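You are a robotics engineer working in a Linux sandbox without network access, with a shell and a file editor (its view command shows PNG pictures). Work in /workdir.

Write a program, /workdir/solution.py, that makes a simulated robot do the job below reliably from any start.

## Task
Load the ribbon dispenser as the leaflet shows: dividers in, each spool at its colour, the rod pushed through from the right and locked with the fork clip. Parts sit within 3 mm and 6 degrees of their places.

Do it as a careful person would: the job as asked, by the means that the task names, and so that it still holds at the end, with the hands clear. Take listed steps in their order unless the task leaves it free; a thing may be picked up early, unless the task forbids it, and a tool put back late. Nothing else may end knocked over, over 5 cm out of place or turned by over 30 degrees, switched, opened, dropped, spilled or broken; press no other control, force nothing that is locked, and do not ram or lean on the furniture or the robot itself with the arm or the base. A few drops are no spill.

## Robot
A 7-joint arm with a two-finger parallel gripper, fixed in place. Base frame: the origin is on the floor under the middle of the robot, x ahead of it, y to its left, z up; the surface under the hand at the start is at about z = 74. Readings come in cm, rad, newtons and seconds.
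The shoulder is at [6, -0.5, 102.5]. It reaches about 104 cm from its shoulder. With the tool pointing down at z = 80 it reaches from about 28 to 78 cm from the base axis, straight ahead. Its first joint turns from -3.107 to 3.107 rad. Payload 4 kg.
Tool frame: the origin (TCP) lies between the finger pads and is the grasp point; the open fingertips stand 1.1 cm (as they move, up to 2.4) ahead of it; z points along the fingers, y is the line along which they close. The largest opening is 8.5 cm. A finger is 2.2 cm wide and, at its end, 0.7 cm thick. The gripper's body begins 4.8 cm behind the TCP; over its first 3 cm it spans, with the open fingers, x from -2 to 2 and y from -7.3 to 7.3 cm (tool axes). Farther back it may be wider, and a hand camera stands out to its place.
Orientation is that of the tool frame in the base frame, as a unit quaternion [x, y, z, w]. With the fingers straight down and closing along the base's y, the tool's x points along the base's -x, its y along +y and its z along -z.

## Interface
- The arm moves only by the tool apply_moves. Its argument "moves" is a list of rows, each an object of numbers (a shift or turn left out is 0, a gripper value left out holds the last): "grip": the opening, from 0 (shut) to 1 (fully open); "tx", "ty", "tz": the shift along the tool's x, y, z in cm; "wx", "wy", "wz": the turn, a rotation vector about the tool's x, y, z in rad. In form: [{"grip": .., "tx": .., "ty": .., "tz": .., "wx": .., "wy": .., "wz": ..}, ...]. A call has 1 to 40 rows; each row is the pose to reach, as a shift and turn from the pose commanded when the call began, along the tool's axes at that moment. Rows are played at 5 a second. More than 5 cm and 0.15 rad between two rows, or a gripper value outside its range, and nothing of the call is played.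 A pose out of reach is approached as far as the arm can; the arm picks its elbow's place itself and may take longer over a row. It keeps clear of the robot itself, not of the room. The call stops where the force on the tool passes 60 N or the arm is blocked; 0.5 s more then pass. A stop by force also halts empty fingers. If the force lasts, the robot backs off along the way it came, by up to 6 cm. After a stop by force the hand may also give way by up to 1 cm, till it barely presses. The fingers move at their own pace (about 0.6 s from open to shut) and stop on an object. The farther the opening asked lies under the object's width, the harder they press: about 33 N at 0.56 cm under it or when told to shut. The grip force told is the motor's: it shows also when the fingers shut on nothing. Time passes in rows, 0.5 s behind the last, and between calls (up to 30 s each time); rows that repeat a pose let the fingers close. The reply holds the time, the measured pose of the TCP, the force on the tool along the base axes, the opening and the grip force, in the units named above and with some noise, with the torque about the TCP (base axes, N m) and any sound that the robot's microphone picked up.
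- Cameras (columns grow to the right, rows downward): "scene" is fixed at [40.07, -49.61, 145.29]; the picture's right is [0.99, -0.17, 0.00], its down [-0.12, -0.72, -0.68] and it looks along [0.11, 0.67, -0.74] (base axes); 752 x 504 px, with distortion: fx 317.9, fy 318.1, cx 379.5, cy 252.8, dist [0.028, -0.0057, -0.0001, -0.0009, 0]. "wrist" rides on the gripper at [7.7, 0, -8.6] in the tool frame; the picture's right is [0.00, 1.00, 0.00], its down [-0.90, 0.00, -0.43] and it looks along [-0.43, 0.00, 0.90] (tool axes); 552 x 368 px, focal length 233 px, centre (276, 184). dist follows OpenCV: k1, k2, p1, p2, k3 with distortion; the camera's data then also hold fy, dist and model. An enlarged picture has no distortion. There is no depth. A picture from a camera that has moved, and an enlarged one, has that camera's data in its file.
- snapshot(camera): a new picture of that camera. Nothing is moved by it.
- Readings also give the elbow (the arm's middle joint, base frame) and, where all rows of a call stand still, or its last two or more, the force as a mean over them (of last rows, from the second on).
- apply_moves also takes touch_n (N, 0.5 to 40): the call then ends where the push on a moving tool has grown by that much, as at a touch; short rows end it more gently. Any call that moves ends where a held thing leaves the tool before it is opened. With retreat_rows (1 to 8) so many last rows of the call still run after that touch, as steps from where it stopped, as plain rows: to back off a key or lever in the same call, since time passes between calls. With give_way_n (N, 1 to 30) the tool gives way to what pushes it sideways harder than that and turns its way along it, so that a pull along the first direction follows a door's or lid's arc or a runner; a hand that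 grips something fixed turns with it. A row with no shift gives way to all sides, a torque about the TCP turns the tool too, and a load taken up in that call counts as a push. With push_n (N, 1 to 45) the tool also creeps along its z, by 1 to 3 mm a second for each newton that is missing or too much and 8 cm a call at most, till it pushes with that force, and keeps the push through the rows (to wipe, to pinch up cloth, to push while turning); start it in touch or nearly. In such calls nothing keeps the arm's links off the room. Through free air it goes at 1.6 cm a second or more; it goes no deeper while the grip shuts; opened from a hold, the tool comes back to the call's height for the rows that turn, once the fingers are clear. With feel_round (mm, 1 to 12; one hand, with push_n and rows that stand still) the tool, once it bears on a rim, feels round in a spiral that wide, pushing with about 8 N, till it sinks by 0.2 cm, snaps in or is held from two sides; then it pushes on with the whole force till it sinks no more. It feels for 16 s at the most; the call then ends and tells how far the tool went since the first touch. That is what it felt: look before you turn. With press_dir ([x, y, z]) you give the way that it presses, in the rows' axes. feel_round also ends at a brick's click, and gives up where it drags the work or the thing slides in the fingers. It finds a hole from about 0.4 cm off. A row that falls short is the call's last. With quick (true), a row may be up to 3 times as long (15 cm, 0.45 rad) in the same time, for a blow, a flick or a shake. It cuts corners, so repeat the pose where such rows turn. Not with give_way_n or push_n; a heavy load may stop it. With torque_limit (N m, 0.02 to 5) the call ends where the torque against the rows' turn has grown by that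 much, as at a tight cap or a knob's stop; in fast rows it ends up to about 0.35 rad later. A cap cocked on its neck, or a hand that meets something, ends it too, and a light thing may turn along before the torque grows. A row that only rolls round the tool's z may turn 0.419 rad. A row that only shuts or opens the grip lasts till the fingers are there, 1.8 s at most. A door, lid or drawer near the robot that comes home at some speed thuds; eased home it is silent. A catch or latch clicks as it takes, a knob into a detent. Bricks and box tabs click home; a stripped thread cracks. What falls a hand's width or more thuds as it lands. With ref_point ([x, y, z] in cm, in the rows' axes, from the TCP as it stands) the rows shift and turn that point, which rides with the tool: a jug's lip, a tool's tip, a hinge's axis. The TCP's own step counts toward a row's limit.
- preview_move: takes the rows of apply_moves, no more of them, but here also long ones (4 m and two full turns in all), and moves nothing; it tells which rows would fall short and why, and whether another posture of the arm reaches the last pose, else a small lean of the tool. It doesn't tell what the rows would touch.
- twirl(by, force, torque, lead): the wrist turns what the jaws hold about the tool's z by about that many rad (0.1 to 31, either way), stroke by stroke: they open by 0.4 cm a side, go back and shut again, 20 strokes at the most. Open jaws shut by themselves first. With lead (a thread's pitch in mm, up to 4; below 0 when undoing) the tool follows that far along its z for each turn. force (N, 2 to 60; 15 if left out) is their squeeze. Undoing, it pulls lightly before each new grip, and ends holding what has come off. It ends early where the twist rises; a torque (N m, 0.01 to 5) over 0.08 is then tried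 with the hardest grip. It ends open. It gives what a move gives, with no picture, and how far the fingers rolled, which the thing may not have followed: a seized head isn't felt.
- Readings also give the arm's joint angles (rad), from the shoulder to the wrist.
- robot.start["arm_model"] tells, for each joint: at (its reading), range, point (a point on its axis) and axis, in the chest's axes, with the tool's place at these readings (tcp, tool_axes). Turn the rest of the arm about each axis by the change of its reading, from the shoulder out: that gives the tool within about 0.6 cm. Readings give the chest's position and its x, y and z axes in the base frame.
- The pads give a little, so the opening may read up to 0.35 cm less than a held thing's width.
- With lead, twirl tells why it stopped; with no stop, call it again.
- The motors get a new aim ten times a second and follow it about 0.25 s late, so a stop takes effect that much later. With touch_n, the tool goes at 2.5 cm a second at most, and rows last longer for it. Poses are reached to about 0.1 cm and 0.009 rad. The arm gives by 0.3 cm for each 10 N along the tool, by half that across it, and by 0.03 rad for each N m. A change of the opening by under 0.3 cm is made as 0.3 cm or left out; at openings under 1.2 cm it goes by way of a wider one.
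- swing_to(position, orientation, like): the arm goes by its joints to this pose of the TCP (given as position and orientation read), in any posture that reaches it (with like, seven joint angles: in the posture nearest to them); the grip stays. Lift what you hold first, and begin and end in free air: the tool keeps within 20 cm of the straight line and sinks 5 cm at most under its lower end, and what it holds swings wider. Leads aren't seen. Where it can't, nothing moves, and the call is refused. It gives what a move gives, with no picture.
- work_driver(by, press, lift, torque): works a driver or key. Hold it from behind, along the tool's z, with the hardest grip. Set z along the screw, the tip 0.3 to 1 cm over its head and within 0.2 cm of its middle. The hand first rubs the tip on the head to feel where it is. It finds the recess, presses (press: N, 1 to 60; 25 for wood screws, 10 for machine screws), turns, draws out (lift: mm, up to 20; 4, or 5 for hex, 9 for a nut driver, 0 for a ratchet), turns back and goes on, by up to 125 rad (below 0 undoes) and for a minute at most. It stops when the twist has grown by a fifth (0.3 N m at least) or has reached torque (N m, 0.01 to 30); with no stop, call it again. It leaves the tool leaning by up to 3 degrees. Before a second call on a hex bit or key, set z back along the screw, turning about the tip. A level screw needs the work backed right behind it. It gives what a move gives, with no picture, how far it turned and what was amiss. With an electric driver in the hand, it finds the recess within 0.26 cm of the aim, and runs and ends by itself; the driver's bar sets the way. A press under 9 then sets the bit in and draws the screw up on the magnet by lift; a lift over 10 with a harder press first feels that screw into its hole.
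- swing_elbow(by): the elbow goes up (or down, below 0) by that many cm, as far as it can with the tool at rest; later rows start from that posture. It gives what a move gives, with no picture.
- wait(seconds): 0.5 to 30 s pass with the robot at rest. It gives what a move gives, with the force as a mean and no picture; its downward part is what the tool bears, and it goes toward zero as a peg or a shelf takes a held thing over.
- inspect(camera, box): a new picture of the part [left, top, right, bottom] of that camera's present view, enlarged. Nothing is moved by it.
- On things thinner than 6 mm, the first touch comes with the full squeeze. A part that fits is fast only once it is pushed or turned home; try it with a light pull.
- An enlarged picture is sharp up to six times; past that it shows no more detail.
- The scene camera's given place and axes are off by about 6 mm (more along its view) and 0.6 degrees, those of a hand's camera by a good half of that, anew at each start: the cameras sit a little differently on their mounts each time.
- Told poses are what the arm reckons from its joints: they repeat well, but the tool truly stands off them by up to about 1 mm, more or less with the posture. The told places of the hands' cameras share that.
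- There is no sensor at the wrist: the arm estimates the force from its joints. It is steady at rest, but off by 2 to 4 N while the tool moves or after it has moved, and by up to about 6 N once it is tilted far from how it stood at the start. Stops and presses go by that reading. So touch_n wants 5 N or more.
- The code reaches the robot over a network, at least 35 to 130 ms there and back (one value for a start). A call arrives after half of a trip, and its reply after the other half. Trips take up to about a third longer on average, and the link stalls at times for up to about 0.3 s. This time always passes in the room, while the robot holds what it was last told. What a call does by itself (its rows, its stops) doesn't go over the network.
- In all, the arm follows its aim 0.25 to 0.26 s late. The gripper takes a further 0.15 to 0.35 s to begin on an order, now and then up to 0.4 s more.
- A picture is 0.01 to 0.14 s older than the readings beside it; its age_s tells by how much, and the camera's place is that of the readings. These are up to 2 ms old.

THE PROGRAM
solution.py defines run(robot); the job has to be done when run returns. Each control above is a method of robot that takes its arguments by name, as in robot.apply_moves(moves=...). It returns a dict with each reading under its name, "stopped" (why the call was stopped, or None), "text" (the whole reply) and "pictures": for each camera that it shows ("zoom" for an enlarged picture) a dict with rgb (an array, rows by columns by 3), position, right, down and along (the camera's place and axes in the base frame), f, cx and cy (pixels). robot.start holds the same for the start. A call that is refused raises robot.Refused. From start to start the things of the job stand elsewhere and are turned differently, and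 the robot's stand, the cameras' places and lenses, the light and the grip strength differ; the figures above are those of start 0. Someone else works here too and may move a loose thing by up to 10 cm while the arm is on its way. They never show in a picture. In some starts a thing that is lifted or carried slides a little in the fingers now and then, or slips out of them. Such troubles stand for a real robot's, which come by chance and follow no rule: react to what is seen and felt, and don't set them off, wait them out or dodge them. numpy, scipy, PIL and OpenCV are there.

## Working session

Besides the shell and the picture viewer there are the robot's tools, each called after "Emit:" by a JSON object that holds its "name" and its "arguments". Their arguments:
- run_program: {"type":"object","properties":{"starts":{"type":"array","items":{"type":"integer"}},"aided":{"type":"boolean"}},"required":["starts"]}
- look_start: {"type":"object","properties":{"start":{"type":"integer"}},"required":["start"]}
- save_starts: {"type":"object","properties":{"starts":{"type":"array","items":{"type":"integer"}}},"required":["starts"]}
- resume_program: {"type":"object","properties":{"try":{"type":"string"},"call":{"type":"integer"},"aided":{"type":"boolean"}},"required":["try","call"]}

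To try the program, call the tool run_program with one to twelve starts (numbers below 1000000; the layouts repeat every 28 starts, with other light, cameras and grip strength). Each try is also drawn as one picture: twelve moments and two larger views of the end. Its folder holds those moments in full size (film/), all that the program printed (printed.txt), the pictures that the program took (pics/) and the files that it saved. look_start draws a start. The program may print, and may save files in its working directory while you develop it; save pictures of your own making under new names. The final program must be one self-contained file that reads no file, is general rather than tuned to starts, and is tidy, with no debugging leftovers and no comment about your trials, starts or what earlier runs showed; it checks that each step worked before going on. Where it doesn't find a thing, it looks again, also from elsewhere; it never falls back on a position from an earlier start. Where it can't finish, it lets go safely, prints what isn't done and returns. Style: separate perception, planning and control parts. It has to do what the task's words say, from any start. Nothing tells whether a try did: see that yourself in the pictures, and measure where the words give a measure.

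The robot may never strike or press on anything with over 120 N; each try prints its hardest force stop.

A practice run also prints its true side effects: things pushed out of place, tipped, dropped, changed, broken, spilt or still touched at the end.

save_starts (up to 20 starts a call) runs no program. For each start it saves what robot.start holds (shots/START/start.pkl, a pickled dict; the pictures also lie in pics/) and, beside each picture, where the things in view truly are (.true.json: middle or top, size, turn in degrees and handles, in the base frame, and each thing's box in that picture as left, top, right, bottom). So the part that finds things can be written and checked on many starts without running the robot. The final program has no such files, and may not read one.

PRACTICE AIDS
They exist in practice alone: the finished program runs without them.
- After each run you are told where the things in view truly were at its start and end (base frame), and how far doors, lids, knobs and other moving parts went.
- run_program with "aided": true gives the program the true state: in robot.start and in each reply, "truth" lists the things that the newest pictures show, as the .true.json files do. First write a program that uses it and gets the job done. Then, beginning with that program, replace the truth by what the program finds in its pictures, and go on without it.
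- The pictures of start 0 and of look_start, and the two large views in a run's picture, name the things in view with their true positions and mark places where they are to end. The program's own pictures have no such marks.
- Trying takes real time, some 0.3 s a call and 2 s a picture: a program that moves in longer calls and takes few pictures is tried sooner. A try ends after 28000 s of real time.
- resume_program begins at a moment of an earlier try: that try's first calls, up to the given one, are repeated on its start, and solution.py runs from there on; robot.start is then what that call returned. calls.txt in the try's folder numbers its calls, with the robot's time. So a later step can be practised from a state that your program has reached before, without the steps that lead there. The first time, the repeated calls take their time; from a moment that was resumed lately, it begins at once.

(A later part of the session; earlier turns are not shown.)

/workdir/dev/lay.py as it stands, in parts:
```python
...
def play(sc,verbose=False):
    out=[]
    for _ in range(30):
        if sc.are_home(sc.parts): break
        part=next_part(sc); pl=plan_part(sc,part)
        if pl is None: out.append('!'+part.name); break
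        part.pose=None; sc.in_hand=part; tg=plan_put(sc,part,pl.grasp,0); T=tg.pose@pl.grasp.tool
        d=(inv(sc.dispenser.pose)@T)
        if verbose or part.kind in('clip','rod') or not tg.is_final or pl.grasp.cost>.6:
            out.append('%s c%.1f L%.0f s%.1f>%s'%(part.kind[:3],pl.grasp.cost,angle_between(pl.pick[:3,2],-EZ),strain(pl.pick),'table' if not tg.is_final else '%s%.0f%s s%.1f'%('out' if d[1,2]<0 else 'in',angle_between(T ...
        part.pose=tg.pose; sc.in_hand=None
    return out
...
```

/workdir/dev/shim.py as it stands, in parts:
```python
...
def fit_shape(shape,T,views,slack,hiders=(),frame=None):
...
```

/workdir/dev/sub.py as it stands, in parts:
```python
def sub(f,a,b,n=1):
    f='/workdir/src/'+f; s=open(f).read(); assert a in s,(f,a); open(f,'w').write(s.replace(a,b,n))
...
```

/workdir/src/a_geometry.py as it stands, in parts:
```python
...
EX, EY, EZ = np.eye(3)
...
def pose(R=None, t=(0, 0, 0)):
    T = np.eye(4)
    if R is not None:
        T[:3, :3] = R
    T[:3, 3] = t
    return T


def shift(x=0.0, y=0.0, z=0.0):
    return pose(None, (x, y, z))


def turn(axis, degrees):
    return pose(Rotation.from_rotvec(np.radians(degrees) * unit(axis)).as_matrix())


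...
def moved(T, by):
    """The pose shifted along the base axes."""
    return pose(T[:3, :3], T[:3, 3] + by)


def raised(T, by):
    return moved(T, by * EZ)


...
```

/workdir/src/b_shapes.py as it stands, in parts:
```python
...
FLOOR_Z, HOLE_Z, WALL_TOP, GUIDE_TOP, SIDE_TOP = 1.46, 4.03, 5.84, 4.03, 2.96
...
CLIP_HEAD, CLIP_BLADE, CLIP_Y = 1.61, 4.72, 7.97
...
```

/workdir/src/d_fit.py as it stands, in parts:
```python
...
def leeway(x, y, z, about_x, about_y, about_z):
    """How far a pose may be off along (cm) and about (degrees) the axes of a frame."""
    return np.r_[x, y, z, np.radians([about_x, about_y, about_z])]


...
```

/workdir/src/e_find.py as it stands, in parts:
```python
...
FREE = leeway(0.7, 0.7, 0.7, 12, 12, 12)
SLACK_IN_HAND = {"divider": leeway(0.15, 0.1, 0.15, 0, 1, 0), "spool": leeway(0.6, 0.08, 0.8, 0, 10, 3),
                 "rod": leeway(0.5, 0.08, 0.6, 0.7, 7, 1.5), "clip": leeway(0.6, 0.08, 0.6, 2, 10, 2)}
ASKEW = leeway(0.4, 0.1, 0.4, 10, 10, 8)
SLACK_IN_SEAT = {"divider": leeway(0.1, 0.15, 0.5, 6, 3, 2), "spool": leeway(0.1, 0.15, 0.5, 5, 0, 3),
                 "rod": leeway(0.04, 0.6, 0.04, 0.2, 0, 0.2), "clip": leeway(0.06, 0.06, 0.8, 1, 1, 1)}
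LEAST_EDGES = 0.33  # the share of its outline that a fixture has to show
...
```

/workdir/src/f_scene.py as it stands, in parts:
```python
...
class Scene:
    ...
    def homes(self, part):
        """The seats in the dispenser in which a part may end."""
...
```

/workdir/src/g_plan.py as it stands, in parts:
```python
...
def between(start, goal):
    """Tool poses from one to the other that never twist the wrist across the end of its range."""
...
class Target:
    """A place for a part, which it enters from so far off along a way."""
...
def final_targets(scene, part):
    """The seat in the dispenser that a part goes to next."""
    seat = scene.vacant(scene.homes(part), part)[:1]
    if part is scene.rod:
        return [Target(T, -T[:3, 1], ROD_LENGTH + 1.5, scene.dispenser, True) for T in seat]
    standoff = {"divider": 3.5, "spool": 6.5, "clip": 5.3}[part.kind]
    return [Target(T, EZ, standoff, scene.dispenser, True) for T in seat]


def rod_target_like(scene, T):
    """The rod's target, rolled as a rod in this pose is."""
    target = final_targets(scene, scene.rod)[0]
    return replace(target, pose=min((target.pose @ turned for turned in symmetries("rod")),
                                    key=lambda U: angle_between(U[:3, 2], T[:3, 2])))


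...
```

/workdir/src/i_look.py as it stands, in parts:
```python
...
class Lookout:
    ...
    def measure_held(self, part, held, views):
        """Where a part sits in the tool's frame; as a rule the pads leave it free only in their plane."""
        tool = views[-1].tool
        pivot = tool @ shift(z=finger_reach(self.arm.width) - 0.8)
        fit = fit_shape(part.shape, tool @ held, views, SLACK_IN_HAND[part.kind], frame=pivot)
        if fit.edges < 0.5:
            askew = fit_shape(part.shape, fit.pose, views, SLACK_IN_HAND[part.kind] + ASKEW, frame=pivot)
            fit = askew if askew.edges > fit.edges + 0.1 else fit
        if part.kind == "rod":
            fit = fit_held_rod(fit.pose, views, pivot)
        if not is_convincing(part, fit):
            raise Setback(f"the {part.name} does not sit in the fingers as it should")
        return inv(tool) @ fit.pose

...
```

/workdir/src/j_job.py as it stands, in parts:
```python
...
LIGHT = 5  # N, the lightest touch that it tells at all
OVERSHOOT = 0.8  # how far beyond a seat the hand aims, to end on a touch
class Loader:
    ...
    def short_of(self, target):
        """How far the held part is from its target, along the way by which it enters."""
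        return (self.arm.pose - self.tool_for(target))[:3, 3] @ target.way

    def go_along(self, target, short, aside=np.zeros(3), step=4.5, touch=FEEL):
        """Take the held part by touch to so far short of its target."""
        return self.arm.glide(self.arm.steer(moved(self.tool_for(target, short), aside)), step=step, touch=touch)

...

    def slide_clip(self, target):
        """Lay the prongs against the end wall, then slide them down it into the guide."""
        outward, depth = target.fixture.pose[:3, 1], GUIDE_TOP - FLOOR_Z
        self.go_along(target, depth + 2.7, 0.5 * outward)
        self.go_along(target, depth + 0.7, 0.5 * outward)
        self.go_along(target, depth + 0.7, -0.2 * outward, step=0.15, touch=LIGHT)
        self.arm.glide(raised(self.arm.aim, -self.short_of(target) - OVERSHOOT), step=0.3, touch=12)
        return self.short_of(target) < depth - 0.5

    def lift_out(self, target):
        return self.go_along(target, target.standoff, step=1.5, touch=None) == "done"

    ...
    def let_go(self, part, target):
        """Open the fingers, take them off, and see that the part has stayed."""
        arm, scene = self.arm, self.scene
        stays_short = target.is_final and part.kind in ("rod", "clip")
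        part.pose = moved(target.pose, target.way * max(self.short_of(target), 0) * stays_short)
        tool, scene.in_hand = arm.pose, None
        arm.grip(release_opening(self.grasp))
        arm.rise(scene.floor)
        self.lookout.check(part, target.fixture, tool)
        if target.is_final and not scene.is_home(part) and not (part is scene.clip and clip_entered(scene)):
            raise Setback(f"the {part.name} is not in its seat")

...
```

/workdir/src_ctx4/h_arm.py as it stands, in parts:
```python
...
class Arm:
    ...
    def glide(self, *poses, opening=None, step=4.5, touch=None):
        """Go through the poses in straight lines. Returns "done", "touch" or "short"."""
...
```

```bash
cd /workdir && python3 - <<'EOF'
exec(open('dev/sub.py').read())
between('j_job.py','    def slide_clip','    def lift_out','''    def slide_clip(self, target):
        """Bring the prongs against the end wall, which sets the clip upright in the fingers, and slide them down it."""
        outward, depth = target.fixture.pose[:3, 1], GUIDE_TOP - FLOOR_Z
        self.go_along(target, target.standoff, 1.7 * outward)
        self.go_along(target, depth + 0.7, 1.7 * outward)
        self.go_along(target, depth + 0.7, 0.1 * outward, step=0.15, touch=LIGHT)
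        self.arm.glide(raised(self.arm.aim, -self.short_of(target) - OVERSHOOT), step=0.3, touch=12)
        return self.short_of(target) < depth - 0.5

''')
sub('j_job.py','''        stays_short = target.is_final and part.kind in ("rod", "clip")
        part.pose = moved(target.pose, target.way * max(self.short_of(target), 0) * stays_short)
        tool, scene.in_hand = arm.pose, None
''','''        tool, part.pose, scene.in_hand = arm.pose, target.pose, None
        if target.is_final and part.kind in ("rod", "clip"):  # these do not drop the rest of the way
            part.pose = moved(scene.homes(part)[0], target.way * max(self.short_of(target), 0))
''')
between('g_plan.py','    standoff = {"divider": 3.5','def rod_target_like','''    if part is scene.clip:
        prongs_first = shift(z=CLIP_HEAD / 2) @ turn(EX, -9) @ shift(z=-CLIP_HEAD / 2)
        return [Target(T @ prongs_first, EZ, 5.8, scene.dispenser, True) for T in seat]
    return [Target(T, EZ, 3.5 if part.kind == "divider" else 6.5, scene.dispenser, True) for T in seat]


''')
sub('e_find.py','''SLACK_IN_HAND = {"divider": leeway(0.15, 0.1, 0.15, 0, 1, 0), "spool"''','''SLACK_IN_HAND = {"divider": leeway(0.6, 0.08, 0.6, 2, 10, 2), "spool"''')
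sub('e_find.py','''ASKEW = leeway(0.4, 0.1, 0.4, 10, 10, 8)
''','''ASKEW = leeway(0.4, 0.1, 0.4, 10, 10, 8)
EDGE_ON = leeway(0.15, 0.1, 0.15, 0, 1, 0)  # for a divider held by its faces, which shows too little for more
''')
sub('i_look.py','''        fit = fit_shape(part.shape, tool @ held, views, SLACK_IN_HAND[part.kind], frame=pivot)
        if fit.edges < 0.5:
''','''        edge_on = self.arm.width < 0.7
        fit = fit_shape(part.shape, tool @ held, views, EDGE_ON if edge_on else SLACK_IN_HAND[part.kind], frame=pivot)
        if fit.edges < 0.5 and not edge_on:
''')
EOF
(python3 dev/lay.py $(seq 0 13) > /tmp/l1.txt 2>&1 & python3 dev/lay.py $(seq 14 27) > /tmp/l2.txt 2>&1; wait); cat /tmp/l1.txt /tmp/l2.txt | sed 's/rod c0.. L.. s0..>in..d s0.. | //' | cut -c1-200; python3 mk.py
```

```text
0 cli c0.5 L40 s0.6>in36d s0.0 | cli c0.5 L26 s0.0>out44d s0.0 | cli c0.5 L26 s0.0>out44d s0.0 | cli c0.5 L26 s0.0>out44d s0.0 | cli c0.5 L26 s0.0>out44d s0.0 | cli c0.5 L26 s0.0>out44d s0.0 | cli c0.
1 cli c0.5 L40 s0.6>in36d s0.0 | cli c0.5 L26 s0.0>out44d s0.0 | cli c0.5 L26 s0.0>out44d s0.0 | cli c0.5 L26 s0.0>out44d s0.0 | cli c0.5 L26 s0.0>out44d s0.0 | cli c0.5 L26 s0.0>out44d s0.0 | cli c0.
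2 cli c2.2 L5 s0.0>table | cli c0.5 L40 s0.1>in36u s0.1 | cli c0.5 L26 s0.0>out44d s0.0 | cli c0.5 L26 s0.0>out44d s0.0 | cli c0.5 L26 s0.0>out44d s0.0 | cli c0.5 L26 s0.0>out44d s0.0 | cli c0.5 L26 s
3 cli c0.5 L40 s0.7>in36d s0.0 | cli c0.5 L26 s0.0>out44d s0.0 | cli c0.5 L26 s0.0>out44d s0.0 | cli c0.5 L26 s0.0>out44d s0.0 | cli c0.5 L26 s0.0>out44d s0.0 | cli c0.5 L26 s0.0>out44d s0.0 | cli c0.
4 cli c0.5 L40 s0.2>in36d s0.0 | cli c0.5 L26 s0.0>out44d s0.0 | cli c0.5 L26 s0.0>out44d s0.0 | cli c0.5 L26 s0.0>out44d s0.0 | cli c0.5 L26 s0.0>out44d s0.0 | cli c0.5 L26 s0.0>out44d s0.0 | cli c0.
5 cli c4.0 L5 s0.0>table | cli c0.5 L40 s0.1>in36u s0.1 | cli c0.5 L26 s0.0>out44d s0.0 | cli c0.5 L26 s0.0>out44d s0.0 | cli c0.5 L26 s0.0>out44d s0.0 | cli c0.5 L26 s0.0>out44d s0.0 | cli c0.5 L26 s
6 cli c0.8 L33 s0.1>in43d s0.0 | cli c1.0 L26 s0.0>in26d s0.0 | cli c1.0 L26 s0.0>in26d s0.0 | cli c1.0 L26 s0.0>in26d s0.0 | cli c1.0 L26 s0.0>in26d s0.0 | cli c1.0 L26 s0.0>in26d s0.0 | cli c1.0 L26
7 cli c1.5 L10 s0.1>table | cli c0.5 L40 s0.2>in36u s0.0 | cli c1.0 L26 s0.0>in26d s0.0 | cli c1.0 L26 s0.0>in26d s0.0 | cli c1.0 L26 s0.0>in26d s0.0 | cli c1.0 L26 s0.0>in26d s0.0 | cli c1.0 L26 s0.0
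8 cli c1.5 L10 s0.0>table | cli c0.5 L40 s0.6>in36d s0.0 | cli c1.0 L26 s0.0>in26d s0.0 | cli c1.0 L26 s0.0>in26d s0.0 | cli c1.0 L26 s0.0>in26d s0.0 | cli c1.0 L26 s0.0>in26d s0.0 | cli c1.0 L26 s0.0
9 cli c0.5 L40 s0.1>in36d s0.0 | cli c0.5 L26 s0.0>out44d s0.0 | cli c0.5 L26 s0.0>out44d s0.0 | cli c0.5 L26 s0.0>out44d s0.0 | cli c0.5 L26 s0.0>out44d s0.0 | cli c0.5 L26 s0.0>out44d s0.0 | cli c0.
10 cli c1.5 L10 s0.1>table | cli c0.5 L40 s0.1>in36u s0.1 | cli c0.5 L26 s0.0>out44d s0.0 | cli c0.5 L26 s0.0>out44d s0.0 | cli c0.5 L26 s0.0>out44d s0.0 | cli c0.5 L26 s0.0>out44d s0.0 | cli c0.5 L26
11 cli c1.5 L10 s0.0>table | cli c0.5 L40 s0.6>in36d s0.0 | cli c0.5 L26 s0.0>out44d s0.0 | cli c0.5 L26 s0.0>out44d s0.0 | cli c0.5 L26 s0.0>out44d s0.0 | cli c0.5 L26 s0.0>out44d s0.0 | cli c0.5 L26
12 cli c1.2 L25 s0.5>in51u s0.2 | cli c1.0 L26 s0.0>in26d s0.0 | cli c1.0 L26 s0.0>in26d s0.0 | cli c1.0 L26 s0.0>in26d s0.0 | cli c1.0 L26 s0.0>in26d s0.0 | cli c1.0 L26 s0.0>in26d s0.0 | cli c1.0 L2
13 cli c0.5 L40 s0.6>in36d s0.0 | cli c0.5 L26 s0.0>out44d s0.0 | cli c0.5 L26 s0.0>out44d s0.0 | cli c0.5 L26 s0.0>out44d s0.0 | cli c0.5 L26 s0.0>out44d s0.0 | cli c0.5 L26 s0.0>out44d s0.0 | cli c0
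14 cli c0.5 L40 s0.6>in36d s0.0 | cli c0.5 L26 s0.0>out44d s0.0 | cli c0.5 L26 s0.0>out44d s0.0 | cli c0.5 L26 s0.0>out44d s0.0 | cli c0.5 L26 s0.0>out44d s0.0 | cli c0.5 L26 s0.0>out44d s0.0 | cli c0
15 cli c1.2 L25 s0.1>in51u s0.3 | cli c0.5 L26 s0.0>out44d s0.0 | cli c0.5 L26 s0.0>out44d s0.0 | cli c0.5 L26 s0.0>out44d s0.0 | cli c0.5 L26 s0.0>out44d s0.0 | cli c0.5 L26 s0.0>out44d s0.0 | cli c0
16 cli c1.2 L25 s0.1>in51u s0.2 | cli c0.5 L26 s0.0>out44d s0.0 | cli c0.5 L26 s0.0>out44d s0.0 | cli c0.5 L26 s0.0>out44d s0.0 | cli c0.5 L26 s0.0>out44d s0.0 | cli c0.5 L26 s0.0>out44d s0.0 | cli c0
17 cli c0.8 L33 s0.1>in43d s0.0 | cli c1.0 L26 s0.0>in26u s0.0 | cli c1.0 L26 s0.0>in26u s0.0 | cli c1.0 L26 s0.0>in26u s0.0 | cli c1.0 L26 s0.0>in26u s0.0 | cli c1.0 L26 s0.0>in26u s0.0 | cli c1.0 L2
18 cli c2.2 L5 s0.9>table | cli c0.5 L40 s0.6>in36d s0.0 | cli c1.0 L26 s0.0>in26d s0.0 | cli c1.0 L26 s0.0>in26d s0.0 | cli c1.0 L26 s0.0>in26d s0.0 | cli c1.0 L26 s0.0>in26d s0.0 | cli c1.0 L26 s0.0
19 cli c0.5 L40 s0.5>in36u s0.0 | cli c1.0 L26 s0.0>in26d s0.0 | cli c1.0 L26 s0.0>in26d s0.0 | cli c1.0 L26 s0.0>in26d s0.0 | cli c1.0 L26 s0.0>in26d s0.0 | cli c1.0 L26 s0.0>in26d s0.0 | cli c1.0 L2
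20 cli c4.0 L5 s0.1>table | cli c0.5 L40 s0.6>in36d s0.0 | cli c0.5 L26 s0.0>out44d s0.0 | cli c0.5 L26 s0.0>out44d s0.0 | cli c0.5 L26 s0.0>out44d s0.0 | cli c0.5 L26 s0.0>out44d s0.0 | cli c0.5 L26 
21 cli c0.5 L40 s0.4>in36u s0.0 | cli c1.0 L26 s0.0>in26u s0.0 | cli c1.0 L26 s0.0>in26u s0.0 | cli c1.0 L26 s0.0>in26u s0.0 | cli c1.0 L26 s0.0>in26u s0.0 | cli c1.0 L26 s0.0>in26u s0.0 | cli c1.0 L2
22 rod c2.6 L0 s0.1>table | cli c0.5 L40 s0.6>in36d s0.0 | cli c0.5 L26 s0.0>out44d s0.0 | cli c0.5 L26 s0.0>out44d s0.0 | cli c0.5 L26 s0.0>out44d s0.0 | cli c0.5 L26 s0.0>out44d s0.0 | cli c0.5 L26 
23 cli c2.2 L5 s0.1>table | cli c0.5 L40 s0.6>in36d s0.0 | cli c1.0 L26 s0.0>in26d s0.0 | cli c1.0 L26 s0.0>in26d s0.0 | cli c1.0 L26 s0.0>in26d s0.0 | cli c1.0 L26 s0.0>in26d s0.0 | cli c1.0 L26 s0.0
24 cli c1.5 L10 s0.2>table | cli c0.5 L40 s0.1>in36u s0.1 | cli c1.0 L26 s0.0>in26d s0.0 | cli c1.0 L26 s0.0>in26d s0.0 | cli c1.0 L26 s0.0>in26d s0.0 | cli c1.0 L26 s0.0>in26d s0.0 | cli c1.0 L26 s0.
25 cli c0.5 L40 s0.0>in36d s0.0 | cli c0.5 L26 s0.0>out44d s0.0 | cli c0.5 L26 s0.0>out44d s0.0 | cli c0.5 L26 s0.0>out44d s0.0 | cli c0.5 L26 s0.0>out44d s0.0 | cli c0.5 L26 s0.0>out44d s0.0 | cli c0
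26 cli c4.0 L5 s0.2>table | cli c0.5 L40 s0.6>in36d s0.0 | cli c1.0 L26 s0.0>in26d s0.0 | cli c1.0 L26 s0.0>in26d s0.0 | cli c1.0 L26 s0.0>in26d s0.0 | cli c1.0 L26 s0.0>in26d s0.0 | cli c1.0 L26 s0.0
27 cli c4.0 L5 s1.0>table | cli c0.5 L40 s0.6>in36d s0.0 | cli c1.0 L26 s0.0>in26d s0.0 | cli c1.0 L26 s0.0>in26d s0.0 | cli c1.0 L26 s0.0>in26d s0.0 | cli c1.0 L26 s0.0>in26d s0.0 | cli c1.0 L26 s0.0
```

```bash
cd /workdir && sed -i 's/part.pose=tg.pose; sc.in_hand=None/part.pose=sc.homes(part)[0] if part is sc.clip and tg.is_final else tg.pose; sc.in_hand=None/' dev/lay.py && python3 dev/lay.py 0 12 | cut -c1-200
```

```text
0 rod c0.0 L21 s0.0>in36d s0.0 | cli c0.5 L40 s0.6>in36d s0.0
12 rod c0.0 L21 s0.0>in21d s0.0 | cli c1.2 L25 s0.5>in51u s0.2
```

Emit:
{"name": "run_program", "arguments": {"starts": [64,66,68,76,58,73,77,78]}}

```text
start 64: the program ran to its end; ended at 534 s after 332 calls; force stops 0; side effects: none; picture: runs/026_start64/film.png
truly, at the start (base frame, cm): white ribbon dispenser middle [66.5, 2.3, 76.9], turned -97.0 degrees; red ribbon spool middle [44.7, 6.8, 77.1], turned 148.0 degrees; yellow ribbon spool middle [53.4, 20.5, 77.1], turned 148.0 degrees; green ribbon spool middle [41.8, 2.2, 77.1], turned 148.0 degrees; blue ribbon spool middle [50.5, 15.9, 77.1], turned 148.0 degrees; pink ribbon spool middle [47.6, 11.3, 77.1], turned 148.0 degrees; black divider middle [78.3, 8.6, 77.3], turned -86.0 degrees; black divider middle [78.6, 4.1, 77.3], turned -86.0 degrees; black divider middle [78.9, -0.4, 77.3], turned -86.0 degrees; black divider middle [79.2, -4.9, 77.3], turned -86.0 degrees; orange fork clip middle [62.6, 19.1, 74.5], turned -85.0 degrees; spindle rod middle [48.9, -12.8, 76.5], turned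 -30.0 degrees; spool rest middle [47.6, 11.3, 74.6], turned -122.0 degrees; rod rest middle [49.5, -11.9, 75.4], turned -120.0 degrees; divider rest middle [78.6, 4.1, 74.9], turned -86.0 degrees
truly, at the end (base frame, cm): white ribbon dispenser middle [66.5, 2.3, 76.9], turned -97.0 degrees; red ribbon spool middle [67.2, 7.8, 78.0], turned -7.0 degrees; yellow ribbon spool middle [66.9, 5.0, 78.0], turned -7.0 degrees; green ribbon spool middle [66.5, 2.0, 78.0], turned -8.0 degrees; blue ribbon spool middle [66.2, -0.7, 78.0], turned 173.0 degrees; pink ribbon spool middle [65.9, -3.7, 78.0], turned 173.0 degrees; black divider middle [66.0, -2.2, 78.2], turned -97.0 degrees; black divider middle [66.3, 0.6, 78.2], turned -97.0 degrees; black divider middle [67.1, 6.3, 78.2], turned -97.0 degrees; black divider middle [66.6, 3.5, 78.2], turned -97.0 degrees; orange fork clip middle [67.5, 9.9, 78.7], turned 83.0 degrees; spindle rod middle [66.4, 1.8, 78.0], turned -7.0 degrees; spool rest middle [47.6, 11.3, 74.6], turned -122.0 degrees; divider rest middle [78.6, 4.1, 74.9], turned -86.0 degrees; rod rest middle [49.5, -11.9, 75.4], turned -119.0 degrees; leaflet middle [94.1, -4.9, 87.3], turned -90.0 degrees
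divider does not sit in the fingers as it should. | The dispenser is loaded and locked.

start 66: the program ran to its end; ended at 480 s after 295 calls; force stops 0; side effects: none; picture: runs/026_start66/film.png
truly, at the start (base frame, cm): white ribbon dispenser middle [60.9, -8.4, 76.9], turned -91.0 degrees; red ribbon spool middle [48.4, -4.8, 77.1], turned 175.0 degrees; yellow ribbon spool middle [49.9, 11.3, 77.1], turned 175.0 degrees; green ribbon spool middle [47.9, -10.2, 77.1], turned 175.0 degrees; blue ribbon spool middle [49.4, 5.9, 77.1], turned 175.0 degrees; pink ribbon spool middle [48.9, 0.5, 77.1], turned 175.0 degrees; black divider middle [71.7, -4.9, 77.3], turned -92.0 degrees; black divider middle [71.5, -9.4, 77.3], turned -92.0 degrees; black divider middle [71.3, -13.9, 77.3], turned -92.0 degrees; black divider middle [71.1, -18.4, 77.3], turned -92.0 degrees; orange fork clip middle [65.2, 14.9, 74.5], turned -8.0 degrees; spindle rod middle [44.5, -24.7, 76.5], turned 26.0 degrees; rod rest middle [44.0, -23.7, 75.4], turned -64.0 degrees; white shelf bar middle [49.8, -53.8, 74.8], turned -90.0 degrees; white shelf bar middle [57.3, -53.8, 74.8], turned -90.0 degrees
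truly, at the end (base frame, cm): white ribbon dispenser middle [60.9, -8.4, 76.9], turned -92.0 degrees; red ribbon spool middle [61.1, -2.9, 78.0], turned 179.0 degrees; yellow ribbon spool middle [61.0, -5.8, 78.0], turned 177.0 degrees; green ribbon spool middle [60.9, -8.5, 78.0], turned 179.0 degrees; blue ribbon spool middle [60.8, -11.6, 78.0], turned 179.0 degrees; pink ribbon spool middle [60.7, -14.2, 78.0], turned 179.0 degrees; black divider middle [60.8, -10.1, 78.2], turned -91.0 degrees; black divider middle [60.8, -12.9, 78.2], turned -91.0 degrees; black divider middle [61.0, -4.4, 78.2], turned -91.0 degrees; black divider middle [61.0, -7.2, 78.2], turned -91.0 degrees; orange fork clip middle [61.1, -0.7, 78.7], turned 89.0 degrees; spindle rod middle [60.9, -8.9, 78.0], turned -1.0 degrees; spool rest middle [48.9, 0.5, 74.6], turned -95.0 degrees; divider rest middle [71.5, -9.4, 74.9], turned -92.0 degrees; rod rest middle [44.0, -23.7, 75.4], turned -64.0 degrees; leaflet middle [88.7, -6.6, 87.3], turned -89.0 degrees
The dispenser is loaded and locked.

start 68: the program ran to its end; ended at 449 s after 277 calls; force stops 0; side effects: none; picture: runs/026_start68/film.png
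truly, at the start (base frame, cm): white ribbon dispenser middle [60.4, -14.4, 76.9], turned 91.0 degrees; red ribbon spool middle [48.1, -15.3, 77.1], turned 172.0 degrees; yellow ribbon spool middle [50.3, 0.8, 77.1], turned 172.0 degrees; green ribbon spool middle [47.4, -20.6, 77.1], turned 172.0 degrees; blue ribbon spool middle [49.6, -4.6, 77.1], turned 172.0 degrees; pink ribbon spool middle [48.8, -9.9, 77.1], turned 172.0 degrees; black divider middle [72.5, -8.5, 77.3], turned -86.0 degrees; black divider middle [72.8, -13.0, 77.3], turned -86.0 degrees; black divider middle [73.1, -17.5, 77.3], turned -86.0 degrees; black divider middle [73.4, -22.0, 77.3], turned -86.0 degrees; orange fork clip middle [69.2, 10.2, 74.5], turned -62.0 degrees; spindle rod middle [46.9, -36.7, 76.5], turned -27.0 degrees; spool rest middle [48.8, -9.9, 74.6], turned -98.0 degrees; divider rest middle [72.8, -13.0, 74.9], turned -86.0 degrees; leaflet middle [88.2, -17.0, 87.3], turned -90.0 degrees; rod rest middle [47.5, -35.8, 75.4], turned -117.0 degrees
truly, at the end (base frame, cm): white ribbon dispenser middle [60.4, -14.4, 76.9], turned 92.0 degrees; red ribbon spool middle [60.5, -19.8, 78.0], turned 1.0 degrees; yellow ribbon spool middle [60.5, -17.1, 78.0], turned 2.0 degrees; green ribbon spool middle [60.3, -14.3, 78.0], turned 2.0 degrees; blue ribbon spool middle [60.3, -11.3, 78.0], turned -178.0 degrees; pink ribbon spool middle [60.2, -8.4, 78.0], turned 2.0 degrees; black divider middle [60.5, -18.4, 78.2], turned -88.0 degrees; black divider middle [60.3, -9.9, 78.2], turned -89.0 degrees; black divider middle [60.4, -15.6, 78.2], turned -88.0 degrees; black divider middle [60.4, -12.7, 78.2], turned -88.0 degrees; orange fork clip middle [60.6, -22.1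, 78.7], turned -89.0 degrees; spindle rod middle [60.4, -13.9, 78.0], turned -178.0 degrees; divider rest middle [72.8, -13.0, 74.9], turned -86.0 degrees; leaflet middle [88.2, -17.0, 87.3], turned -90.0 degrees; spool rest middle [48.8, -9.9, 74.6], turned -98.0 degrees; rod rest middle [47.4, -35.7, 75.4], turned -117.0 degrees
The dispenser is loaded and locked.

start 76: the program ran to its end; ended at 521 s after 320 calls; force stops 0; side effects: none; picture: runs/026_start76/film.png
truly, at the start (base frame, cm): white ribbon dispenser middle [64.4, -8.9, 76.9], turned -89.0 degrees; red ribbon spool middle [51.8, -7.2, 77.1], turned -164.0 degrees; yellow ribbon spool middle [47.4, 8.4, 77.1], turned -164.0 degrees; green ribbon spool middle [53.2, -12.4, 77.1], turned -164.0 degrees; blue ribbon spool middle [48.9, 3.2, 77.1], turned -164.0 degrees; pink ribbon spool middle [50.3, -2.0, 77.1], turned -164.0 degrees; black divider middle [76.0, -5.0, 77.3], turned -92.0 degrees; black divider middle [75.8, -9.5, 77.3], turned -92.0 degrees; black divider middle [75.6, -14.0, 77.3], turned -92.0 degrees; black divider middle [75.5, -18.5, 77.3], turned -92.0 degrees; orange fork clip middle [72.8, 4.3, 74.7], turned -104.0 degrees; spindle rod middle [63.9, -31.8, 76.5], turned -35.0 degrees; spool rest middle [50.3, -2.0, 74.6], turned -74.0 degrees
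truly, at the end (base frame, cm): white ribbon dispenser middle [64.3, -8.8, 76.9], turned -90.0 degrees; red ribbon spool middle [64.2, -3.2, 78.0], turned -180.0 degrees; yellow ribbon spool middle [64.3, -6.0, 78.0], turned -180.0 degrees; green ribbon spool middle [64.3, -8.9, 78.0], turned 0.0 degrees; blue ribbon spool middle [64.3, -11.7, 78.0], turned 0.0 degrees; pink ribbon spool middle [64.3, -14.6, 78.0], turned -180.0 degrees; black divider middle [64.3, -4.7, 78.2], turned -90.0 degrees; black divider middle [64.3, -13.3, 78.2], turned -90.0 degrees; black divider middle [64.4, -7.6, 78.2], turned -90.0 degrees; black divider middle [64.4, -10.4, 78.2], turned -90.0 degrees; orange fork clip middle [64.3, -1.1, 78.7], turned -90.0 degrees; spindle rod middle [64.3, -9.3, 78.0], turned 0.0 degrees; rod rest middle [64.5, -30.9, 75.4], turned -125.0 degrees; divider rest middle [75.8, -9.5, 74.9], turned -92.0 degrees; spool rest middle [50.3, -2.0, 74.6], turned -74.0 degrees; leaflet middle [93.2, -12.0, 87.3], turned -90.0 degrees
clip is not where it should be. | The dispenser is loaded and locked.

start 58: the program ran to its end; ended at 489 s after 296 calls; force stops 0; side effects: none; picture: runs/026_start58/film.png
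truly, at the start (base frame, cm): white ribbon dispenser middle [66.2, -7.5, 76.9], turned -80.0 degrees; red ribbon spool middle [53.2, 0.4, 77.1], turned -168.0 degrees; yellow ribbon spool middle [49.8, 16.2, 77.1], turned -168.0 degrees; green ribbon spool middle [54.3, -4.9, 77.1], turned -168.0 degrees; blue ribbon spool middle [51.0, 10.9, 77.1], turned -168.0 degrees; pink ribbon spool middle [52.1, 5.6, 77.1], turned -168.0 degrees; black divider middle [78.1, 2.1, 77.3], turned -91.0 degrees; black divider middle [78.0, -2.4, 77.3], turned -91.0 degrees; black divider middle [77.9, -6.9, 77.3], turned -91.0 degrees; black divider middle [77.8, -11.4, 77.3], turned -91.0 degrees; orange fork clip middle [69.7, 13.4, 74.5], turned 0.0 degrees; spindle rod middle [61.4, -32.5, 76.5], turned -37.0 degrees; spool rest middle [52.1, 5.6, 74.6], turned -78.0 degrees; blue sweet roll middle [45.8, 57.0, 77.8], turned -90.0 degrees; pink sweet roll middle [54.8, 57.0, 77.8], turned -90.0 degrees; yellow sweet roll middle [45.8, 63.0, 77.8], turned -90.0 degrees
truly, at the end (base frame, cm): white ribbon dispenser middle [66.2, -7.5, 76.9], turned -80.0 degrees; red ribbon spool middle [65.4, -2.2, 78.0], turned 9.0 degrees; yellow ribbon spool middle [65.8, -4.9, 78.0], turned 10.0 degrees; green ribbon spool middle [66.3, -7.8, 78.0], turned 10.0 degrees; blue ribbon spool middle [66.8, -10.6, 78.0], turned -168.0 degrees; pink ribbon spool middle [67.2, -13.3, 78.0], turned 10.0 degrees; black divider middle [66.1, -6.4, 78.2], turned -80.0 degrees; black divider middle [66.5, -9.2, 78.2], turned -80.0 degrees; black divider middle [65.5, -3.5, 78.2], turned -80.0 degrees; black divider middle [66.9, -12.0, 78.2], turned -81.0 degrees; orange fork clip middle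 [64.9, 0.0, 78.7], turned 100.0 degrees; spindle rod middle [66.3, -8.0, 78.0], turned 10.0 degrees; spool rest middle [52.1, 5.6, 74.6], turned -78.0 degrees; divider rest middle [78.0, -2.5, 74.9], turned -91.0 degrees; rod rest middle [62.1, -31.6, 75.4], turned -128.0 degrees; leaflet middle [93.2, -7.0, 87.3], turned -90.0 degrees
The dispenser is loaded and locked.

start 73: the program ran to its end; ended at 536 s after 339 calls; force stops 0; side effects: none; picture: runs/026_start73/film.png
truly, at the start (base frame, cm): white ribbon dispenser middle [60.0, 13.2, 76.9], turned -94.0 degrees; red ribbon spool middle [47.9, 20.2, 77.1], turned -159.0 degrees; yellow ribbon spool middle [42.0, 35.3, 77.1], turned -159.0 degrees; green ribbon spool middle [49.8, 15.2, 77.1], turned -159.0 degrees; blue ribbon spool middle [44.0, 30.3, 77.1], turned -159.0 degrees; pink ribbon spool middle [45.9, 25.2, 77.1], turned -159.0 degrees; black divider middle [72.8, 16.0, 77.3], turned -94.0 degrees; black divider middle [72.4, 11.5, 77.3], turned -94.0 degrees; black divider middle [72.1, 7.0, 77.3], turned -94.0 degrees; black divider middle [71.8, 2.5, 77.3], turned -94.0 degrees; orange fork clip middle [62.7, 34.5, 74.5], turned -121.0 degrees; spindle rod middle [47.0, -2.9, 76.5], turned 7.0 degrees; rod rest middle [46.9, -1.8, 75.4], turned -83.0 degrees; white shelf bar middle [49.8, -33.8, 74.8], turned -90.0 degrees; white shelf bar middle [57.3, -33.8, 74.8], turned -90.0 degrees; white shelf bar middle [64.8, -33.8, 74.8], turned -90.0 degrees
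truly, at the end (base frame, cm): white ribbon dispenser middle [60.0, 13.2, 76.9], turned -94.0 degrees; red ribbon spool middle [60.5, 18.8, 78.0], turned 176.0 degrees; yellow ribbon spool middle [60.3, 15.9, 78.0], turned 176.0 degrees; green ribbon spool middle [60.0, 12.9, 78.0], turned 176.0 degrees; blue ribbon spool middle [59.8, 10.2, 78.0], turned 176.0 degrees; pink ribbon spool middle [59.6, 7.5, 78.0], turned -4.0 degrees; black divider middle [59.9, 11.5, 78.2], turned -94.0 degrees; black divider middle [60.2, 14.4, 78.2], turned -94.0 degrees; black divider middle [60.3, 17.3, 78.2], turned -94.0 degrees; black divider middle [59.7, 8.8, 78.2], turned -94.0 degrees; orange fork clip middle [60.6, 21.0, 78.7], turned 86.0 degrees; spindle rod middle [60.0, 12.8, 78.0], turned -4.0 degrees; rod rest middle [46.9, -1.8, 75.4], turned -83.0 degrees; spool rest middle [45.9, 25.2, 74.6], turned -69.0 degrees; divider rest middle [72.4, 11.5, 74.9], turned -94.0 degrees
part slipped out of the fingers. | clip is not where it should be. | The dispenser is loaded and locked.

start 77: the program ran to its end; ended at 531 s after 333 calls; force stops 0; side effects: none; picture: runs/026_start77/film.png
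truly, at the start (base frame, cm): white ribbon dispenser middle [61.6, -6.4, 76.9], turned 102.0 degrees; red ribbon spool middle [44.7, -5.2, 77.1], turned -178.0 degrees; yellow ribbon spool middle [44.2, 11.0, 77.1], turned -178.0 degrees; green ribbon spool middle [44.9, -10.6, 77.1], turned -178.0 degrees; blue ribbon spool middle [44.4, 5.6, 77.1], turned -178.0 degrees; pink ribbon spool middle [44.6, 0.2, 77.1], turned -178.0 degrees; black divider middle [73.6, 2.5, 77.3], turned -90.0 degrees; black divider middle [73.6, -2.0, 77.3], turned -90.0 degrees; black divider middle [73.6, -6.5, 77.3], turned -90.0 degrees; black divider middle [73.6, -11.0, 77.3], turned -90.0 degrees; orange fork clip middle [64.1, 9.0, 74.5], turned 153.0 degrees; spindle rod middle [54.7, -30.0, 76.5], turned -9.0 degrees; rod rest middle [54.9, -28.9, 75.4], turned -99.0 degrees; white shelf bar middle [49.8, -53.8, 74.8], turned -90.0 degrees; spool rest middle [44.6, 0.2, 74.6], turned -88.0 degrees; white shelf bar middle [57.3, -53.8, 74.8], turned -90.0 degrees
truly, at the end (base frame, cm): white ribbon dispenser middle [61.6, -6.4, 76.9], turned 102.0 degrees; red ribbon spool middle [62.7, -11.8, 78.0], turned -168.0 degrees; yellow ribbon spool middle [62.1, -9.1, 78.0], turned 12.0 degrees; green ribbon spool middle [61.5, -6.1, 78.0], turned -168.0 degrees; blue ribbon spool middle [60.9, -3.5, 78.0], turned -168.0 degrees; pink ribbon spool middle [60.4, -0.5, 78.0], turned -168.0 degrees; black divider middle [62.4, -10.4, 78.2], turned -78.0 degrees; black divider middle [61.9, -7.6, 78.2], turned -78.0 degrees; black divider middle [61.3, -4.8, 78.2], turned -78.0 degrees; black divider middle [60.6, -2.0, 78.2], turned -78.0 degrees; orange fork clip middle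 [63.2, -13.9, 78.7], turned -78.0 degrees; spindle rod middle [61.4, -5.9, 78.0], turned 12.0 degrees; rod rest middle [54.9, -28.9, 75.4], turned -100.0 degrees; spool rest middle [44.6, 0.2, 74.6], turned -88.0 degrees; divider rest middle [73.6, -2.0, 74.9], turned -90.0 degrees; leaflet middle [88.2, -7.0, 87.3], turned -90.0 degrees
part slipped out of the fingers. | clip is not where it should be. | The dispenser is loaded and locked.

start 78: the program ran to its end; ended at 469 s after 296 calls; force stops 0; side effects: none; picture: runs/026_start78/film.png
truly, at the start (base frame, cm): white ribbon dispenser middle [62.4, -17.3, 76.9], turned -98.0 degrees; red ribbon spool middle [43.3, -8.6, 77.1], turned 155.0 degrees; yellow ribbon spool middle [50.1, 6.1, 77.1], turned 155.0 degrees; green ribbon spool middle [41.0, -13.5, 77.1], turned 155.0 degrees; blue ribbon spool middle [47.8, 1.2, 77.1], turned 155.0 degrees; pink ribbon spool middle [45.6, -3.7, 77.1], turned 155.0 degrees; black divider middle [73.6, -7.5, 77.3], turned -90.0 degrees; black divider middle [73.6, -12.0, 77.3], turned -90.0 degrees; black divider middle [73.6, -16.5, 77.3], turned -90.0 degrees; black divider middle [73.6, -21.0, 77.3], turned -90.0 degrees; orange fork clip middle [63.0, 3.2, 74.5], turned 156.0 degrees; spindle rod middle [60.2, -39.6, 76.5], turned 27.0 degrees; spool rest middle [45.6, -3.7, 74.6], turned -115.0 degrees
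truly, at the end (base frame, cm): white ribbon dispenser middle [62.4, -17.3, 76.9], turned -98.0 degrees; red ribbon spool middle [63.1, -11.8, 78.0], turned 172.0 degrees; yellow ribbon spool middle [63.0, -14.6, 78.0], turned -9.0 degrees; green ribbon spool middle [62.3, -17.4, 78.0], turned -9.0 degrees; blue ribbon spool middle [61.9, -20.2, 78.0], turned 172.0 degrees; pink ribbon spool middle [61.6, -23.1, 78.0], turned -9.0 degrees; black divider middle [61.8, -21.8, 78.2], turned -98.0 degrees; black divider middle [62.1, -18.9, 78.2], turned -98.0 degrees; black divider middle [62.6, -16.1, 78.2], turned -98.0 degrees; black divider middle [63.0, -13.3, 78.2], turned -98.0 degrees; orange fork clip middle [63.6, -9.6, 78.7], turned 82.0 degrees; spindle rod middle [62.4, -17.8, 78.0], turned -8.0 degrees; divider rest middle [73.6, -12.0, 74.9], turned -90.0 degrees; leaflet middle [88.2, -17.0, 87.3], turned -90.0 degrees; spool rest middle [45.6, -3.7, 74.6], turned -115.0 degrees; rod rest middle [59.7, -38.6, 75.4], turned -63.0 degrees
The dispenser is loaded and locked.
```

```bash
cd /workdir && for d in runs/026_*; do echo "== $d"; tac $d/log.txt | awk '/^let_go/&&!seen{c++} {print} /^pick.*clip/{exit}' | tac > /dev/null; awk '/^put.*clip/{p=1} p' $d/log.txt | grep -v "find_fixture\|look_over" | grep "^put\|^pick\|glide\|let_go\|SETBACK\|measure clip\|find_\|press\|held" | tail -14 | cut -c1-125; done
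```

```text
== runs/026_start58
   fit#211 measure clip [94] d [0.10 0.19 -0.10 | -1.1 -0.2 -1.9] e0.63 t1.00 s1.00
   fit#212 measure clip [94] d [-0.00 -0.01 0.00 | -0.0 0.0 -0.0] e0.62 t1.00 s1.00
pick @271 t441 clip
   fit#214 measure clip [95, 96] d [-0.01 0.17 -0.01 | -1.4 -0.1 -0.4] e0.66 t0.99 s1.00
   fit#215 measure clip [96] d [0.02 -0.11 -0.04 | -0.0 -0.0 0.0] e0.66 t0.99 s1.00
   fit#217 measure clip [95, 96, 97] d [-0.01 0.01 -0.10 | -0.0 0.0 -0.6] e0.62 t0.99 s1.00
   fit#218 measure clip [97] d [0.01 -0.02 0.02 | 0.0 0.0 0.0] e0.65 t0.99 s1.00
   fit#220 measure_held clip [98] d [-0.05 0.03 0.10 | 0.2 0.1 0.2] e0.75 t0.98 s1.00
put @282 t462 clip
   fit#221 measure_held clip [99, 100] d [-0.00 -0.00 -0.03 | 0.2 0.4 -0.1] e0.70 t0.96 s1.00
   glide @290 touch off [ 0.02 -0.02  0.76] F [-0.6, -0.5, 0.5] 
let_go @290 t482 lean 36 left [0.05 0.05 0.01 | 0.2 0.2 0.2]
   fit#224 measure clip [101] d [0.06 0.03 -0.21 | 0.5 0.4 0.2] e0.62 t0.95 s0.65
   fit#225 measure clip [101] d [0.04 0.05 -0.11 | -0.0 0.0 0.0] e0.76 t0.97 s0.64
== runs/026_start64
   fit#293 measure clip [112] d [-0.08 -0.34 -0.00 | -0.9 -0.8 -7.4] e0.61 t0.99 s1.00
   fit#294 measure clip [112] d [-0.00 -0.01 0.00 | -0.0 0.0 -0.0] e0.61 t0.99 s1.00
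pick @307 t495 clip
   fit#296 measure clip [113, 114] d [-0.04 -0.15 0.01 | 0.2 0.0 -0.5] e0.58 t0.99 s1.00
   fit#297 measure clip [114] d [0.02 0.08 -0.00 | 0.0 -0.0 0.0] e0.57 t0.99 s1.00
   fit#299 measure clip [113, 114, 115] d [-0.02 -0.03 -0.14 | 0.0 -0.0 -0.1] e0.58 t0.99 s1.00
   fit#300 measure clip [115] d [-0.00 0.05 -0.13 | -0.0 -0.0 0.0] e0.62 t1.00 s1.00
   fit#302 measure_held clip [116] d [-0.15 0.00 0.07 | 0.6 1.9 -0.8] e0.54 t1.00 s1.00
put @318 t510 clip
   fit#303 measure_held clip [117, 118] d [-0.00 0.03 0.03 | 0.3 -0.7 -0.0] e0.79 t0.99 s1.00
   glide @326 touch off [0.   0.16 0.76] F [-2.3, 0.5, 0.2] 
let_go @326 t526 lean 38 left [-0.04 -0.22 0.07 | -0.6 -0.0 0.3]
   fit#306 measure clip [119] d [0.00 0.00 -0.05 | -0.4 -0.5 -0.2] e0.48 t1.00 s0.42
   fit#307 measure clip [119] d [-0.00 -0.00 0.00 | -0.0 0.0 -0.0] e0.47 t1.00 s0.42
== runs/026_start66
   fit#212 measure clip [94] d [-0.00 0.00 -0.00 | -0.0 -0.0 0.0] e0.63 t1.00 s1.00
pick @270 t435 clip
   fit#214 measure clip [95, 96] d [-0.02 0.07 -0.05 | -1.1 -0.0 0.4] e0.67 t1.00 s1.00
   fit#215 measure clip [96] d [0.01 -0.04 0.01 | -0.0 0.0 -0.0] e0.61 t0.99 s1.00
   fit#217 measure clip [95, 96, 97] d [0.00 0.01 -0.03 | 0.0 0.0 0.0] e0.60 t0.99 s1.00
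   fit#218 measure clip [97] d [0.03 0.01 -0.05 | -0.0 0.0 -0.0] e0.60 t0.97 s1.00
   fit#220 measure_held clip [98] d [-0.04 -0.05 0.05 | -1.0 0.5 -0.8] e0.70 t0.96 s1.00
put @281 t456 clip
   fit#221 measure_held clip [99, 100] d [-0.44 -0.03 0.81 | 0.2 2.5 -0.1] e0.78 t1.00 s1.00
   glide @288 touch off [ 0.03  0.34 -0.01] F [1.3, 2.1, -1.6] 
   glide @289 touch off [-0.03 -0.06  0.63] F [0.4, -0.1, -1.5] 
let_go @289 t473 lean 34 left [-0.04 0.42 -0.09 | 0.9 -0.0 0.2]
   fit#224 measure clip [101] d [0.03 0.07 -0.15 | 0.4 -0.3 0.4] e0.66 t0.94 s0.73
   fit#225 measure clip [101] d [0.03 0.03 -0.09 | -0.0 0.0 -0.0] e0.72 t0.96 s0.73
== runs/026_start68
put @263 t427 clip
   fit#211 measure_held clip [94, 95] d [0.07 -0.00 0.05 | -0.1 -0.9 0.1] e0.73 t0.96 s1.00
   glide @271 touch off [ 0.03 -0.02  0.84] F [-1.5, -1.9, -0.3] 
let_go @271 t442 lean 51 left [-0.07 0.17 0.04 | 0.5 -0.1 -0.4]
   fit#214 measure clip [96] d [0.01 0.01 -0.13 | -0.1 0.3 -0.0] e0.54 t0.92 s0.53
   fit#215 measure clip [96] d [0.07 0.16 -0.13 | 0.0 -0.0 -0.0] e0.57 t0.98 s0.53
== runs/026_start73
   fit#257 measure clip [108, 109] d [0.04 -0.09 0.00 | 0.7 -0.7 -0.1] e0.62 t0.99 s1.00
   fit#258 measure clip [109] d [0.01 0.03 0.03 | -0.0 -0.0 -0.0] e0.58 t0.99 s1.00
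   fit#260 measure clip [108, 109, 110] d [0.01 0.02 -0.07 | 0.0 -0.0 0.1] e0.66 t1.00 s1.00
   fit#261 measure clip [110] d [0.00 0.08 -0.01 | 0.0 0.0 0.0] e0.80 t1.00 s1.00
   fit#263 measure_held clip [111] d [-0.08 0.01 0.18 | 0.7 2.6 0.2] e0.78 t1.00 s1.00
put @304 t485 clip
   fit#264 measure_held clip [112, 113] d [0.11 -0.00 -0.13 | 0.0 -2.2 0.0] e0.82 t0.98 s1.00
   glide @311 touch off [-0.01  0.72 -0.03] F [-0.1, -0.1, -0.9] 
   glide @312 touch off [ 0.02 -0.05  2.24] F [0.0, -3.0, -1.8] 
let_go @312 t500 lean 44 left [-0.05 -0.50 1.56 | -0.3 -0.1 -0.3]
   fit#267 measure clip [114] d [-0.02 0.01 0.14 | -0.1 -0.3 -0.1] e0.26 t0.61 s0.68
   fit#268 measure clip [114] d [0.08 -0.10 0.06 | 0.0 0.0 0.0] e0.24 t0.60 s0.68
SETBACK @316 the clip is not where it should be
   find_seated clip #288 [60.71 20.97 80.16 | -0.3 0.9 -3.6] e0.77 t0.95 s0.60
== runs/026_start76
   fit#214 measure clip [95, 96] d [0.01 -0.04 -0.01 | 0.7 -0.2 -0.4] e0.63 t0.99 s1.00
   fit#215 measure clip [96] d [-0.01 0.04 0.02 | -0.0 0.0 0.0] e0.62 t1.00 s1.00
   fit#217 measure clip [95, 96, 97] d [0.00 0.01 -0.02 | -0.0 0.0 -0.0] e0.62 t0.99 s1.00
   fit#218 measure clip [97] d [-0.01 0.08 0.01 | 0.0 0.0 0.0] e0.66 t0.99 s1.00
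   fit#220 measure_held clip [98] d [-0.23 -0.02 0.18 | -0.0 3.0 -0.3] e0.70 t1.00 s1.00
put @285 t465 clip
   fit#221 measure_held clip [99, 100] d [-0.01 0.02 -0.05 | 0.5 0.2 0.2] e0.77 t0.99 s0.64
   glide @292 touch off [0.17 0.8  0.01] F [-0.7, 3.1, -2.9] 
   glide @293 touch off [ 0.16 -0.04  2.62] F [-0.9, 1.5, -2.2] 
let_go @293 t480 lean 57 left [0.03 0.63 1.95 | 0.0 -0.3 -0.4]
   fit#224 measure clip [101] d [0.01 0.00 -0.22 | -0.1 0.2 -0.0] e0.28 t0.66 s0.89
   fit#225 measure clip [101] d [-0.00 0.00 0.00 | 0.0 0.0 -0.0] e0.28 t0.66 s0.89
SETBACK @297 the clip is not where it should be
   find_seated clip #245 [64.34 -1.08 80.13 | -0.8 -0.5 0.4] e0.73 t0.96 s0.60
== runs/026_start77
put @298 t476 clip
   fit#286 measure_held clip [109, 110] d [-0.10 0.01 0.19 | 0.0 -0.4 0.0] e0.75 t0.96 s1.00
   glide @305 touch off [ 0.16 -0.6   0.04] F [0.2, -1.0, 2.0] 
   glide @306 touch off [0.05 0.05 2.13] F [1.0, 1.5, 1.2] 
let_go @306 t494 lean 36 left [-0.05 0.48 1.37 | 0.3 -0.0 -0.3]
   fit#289 measure clip [111] d [-0.01 -0.00 -0.01 | -0.1 0.7 -0.2] e0.33 t0.68 s0.73
   fit#290 measure clip [111] d [-0.00 0.00 -0.01 | -0.0 0.0 -0.0] e0.33 t0.68 s0.73
SETBACK @310 the clip is not where it should be
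   find_seated clip #310 [63.15 -13.95 80.13 | -1.2 1.4 -169.0] e0.75 t0.94 s0.60
== runs/026_start78
put @282 t447 clip
   fit#224 measure_held clip [99, 100] d [-0.12 0.00 0.02 | 0.0 1.8 0.2] e0.80 t0.99 s1.00
   glide @289 touch off [0.09 0.51 0.03] F [0.0, 3.0, 0.5] 
   glide @290 touch off [ 0.05 -0.15  0.9 ] F [-0.8, 1.1, 1.8] 
let_go @290 t463 lean 41 left [-0.06 -0.51 0.16 | -0.3 -0.0 -0.1]
   fit#227 measure clip [101] d [0.06 0.02 0.02 | -1.7 0.8 0.8] e0.41 t0.90 s0.43
   fit#228 measure clip [101] d [-0.02 0.22 -0.11 | 0.0 -0.0 0.0] e0.50 t0.93 s0.44
```

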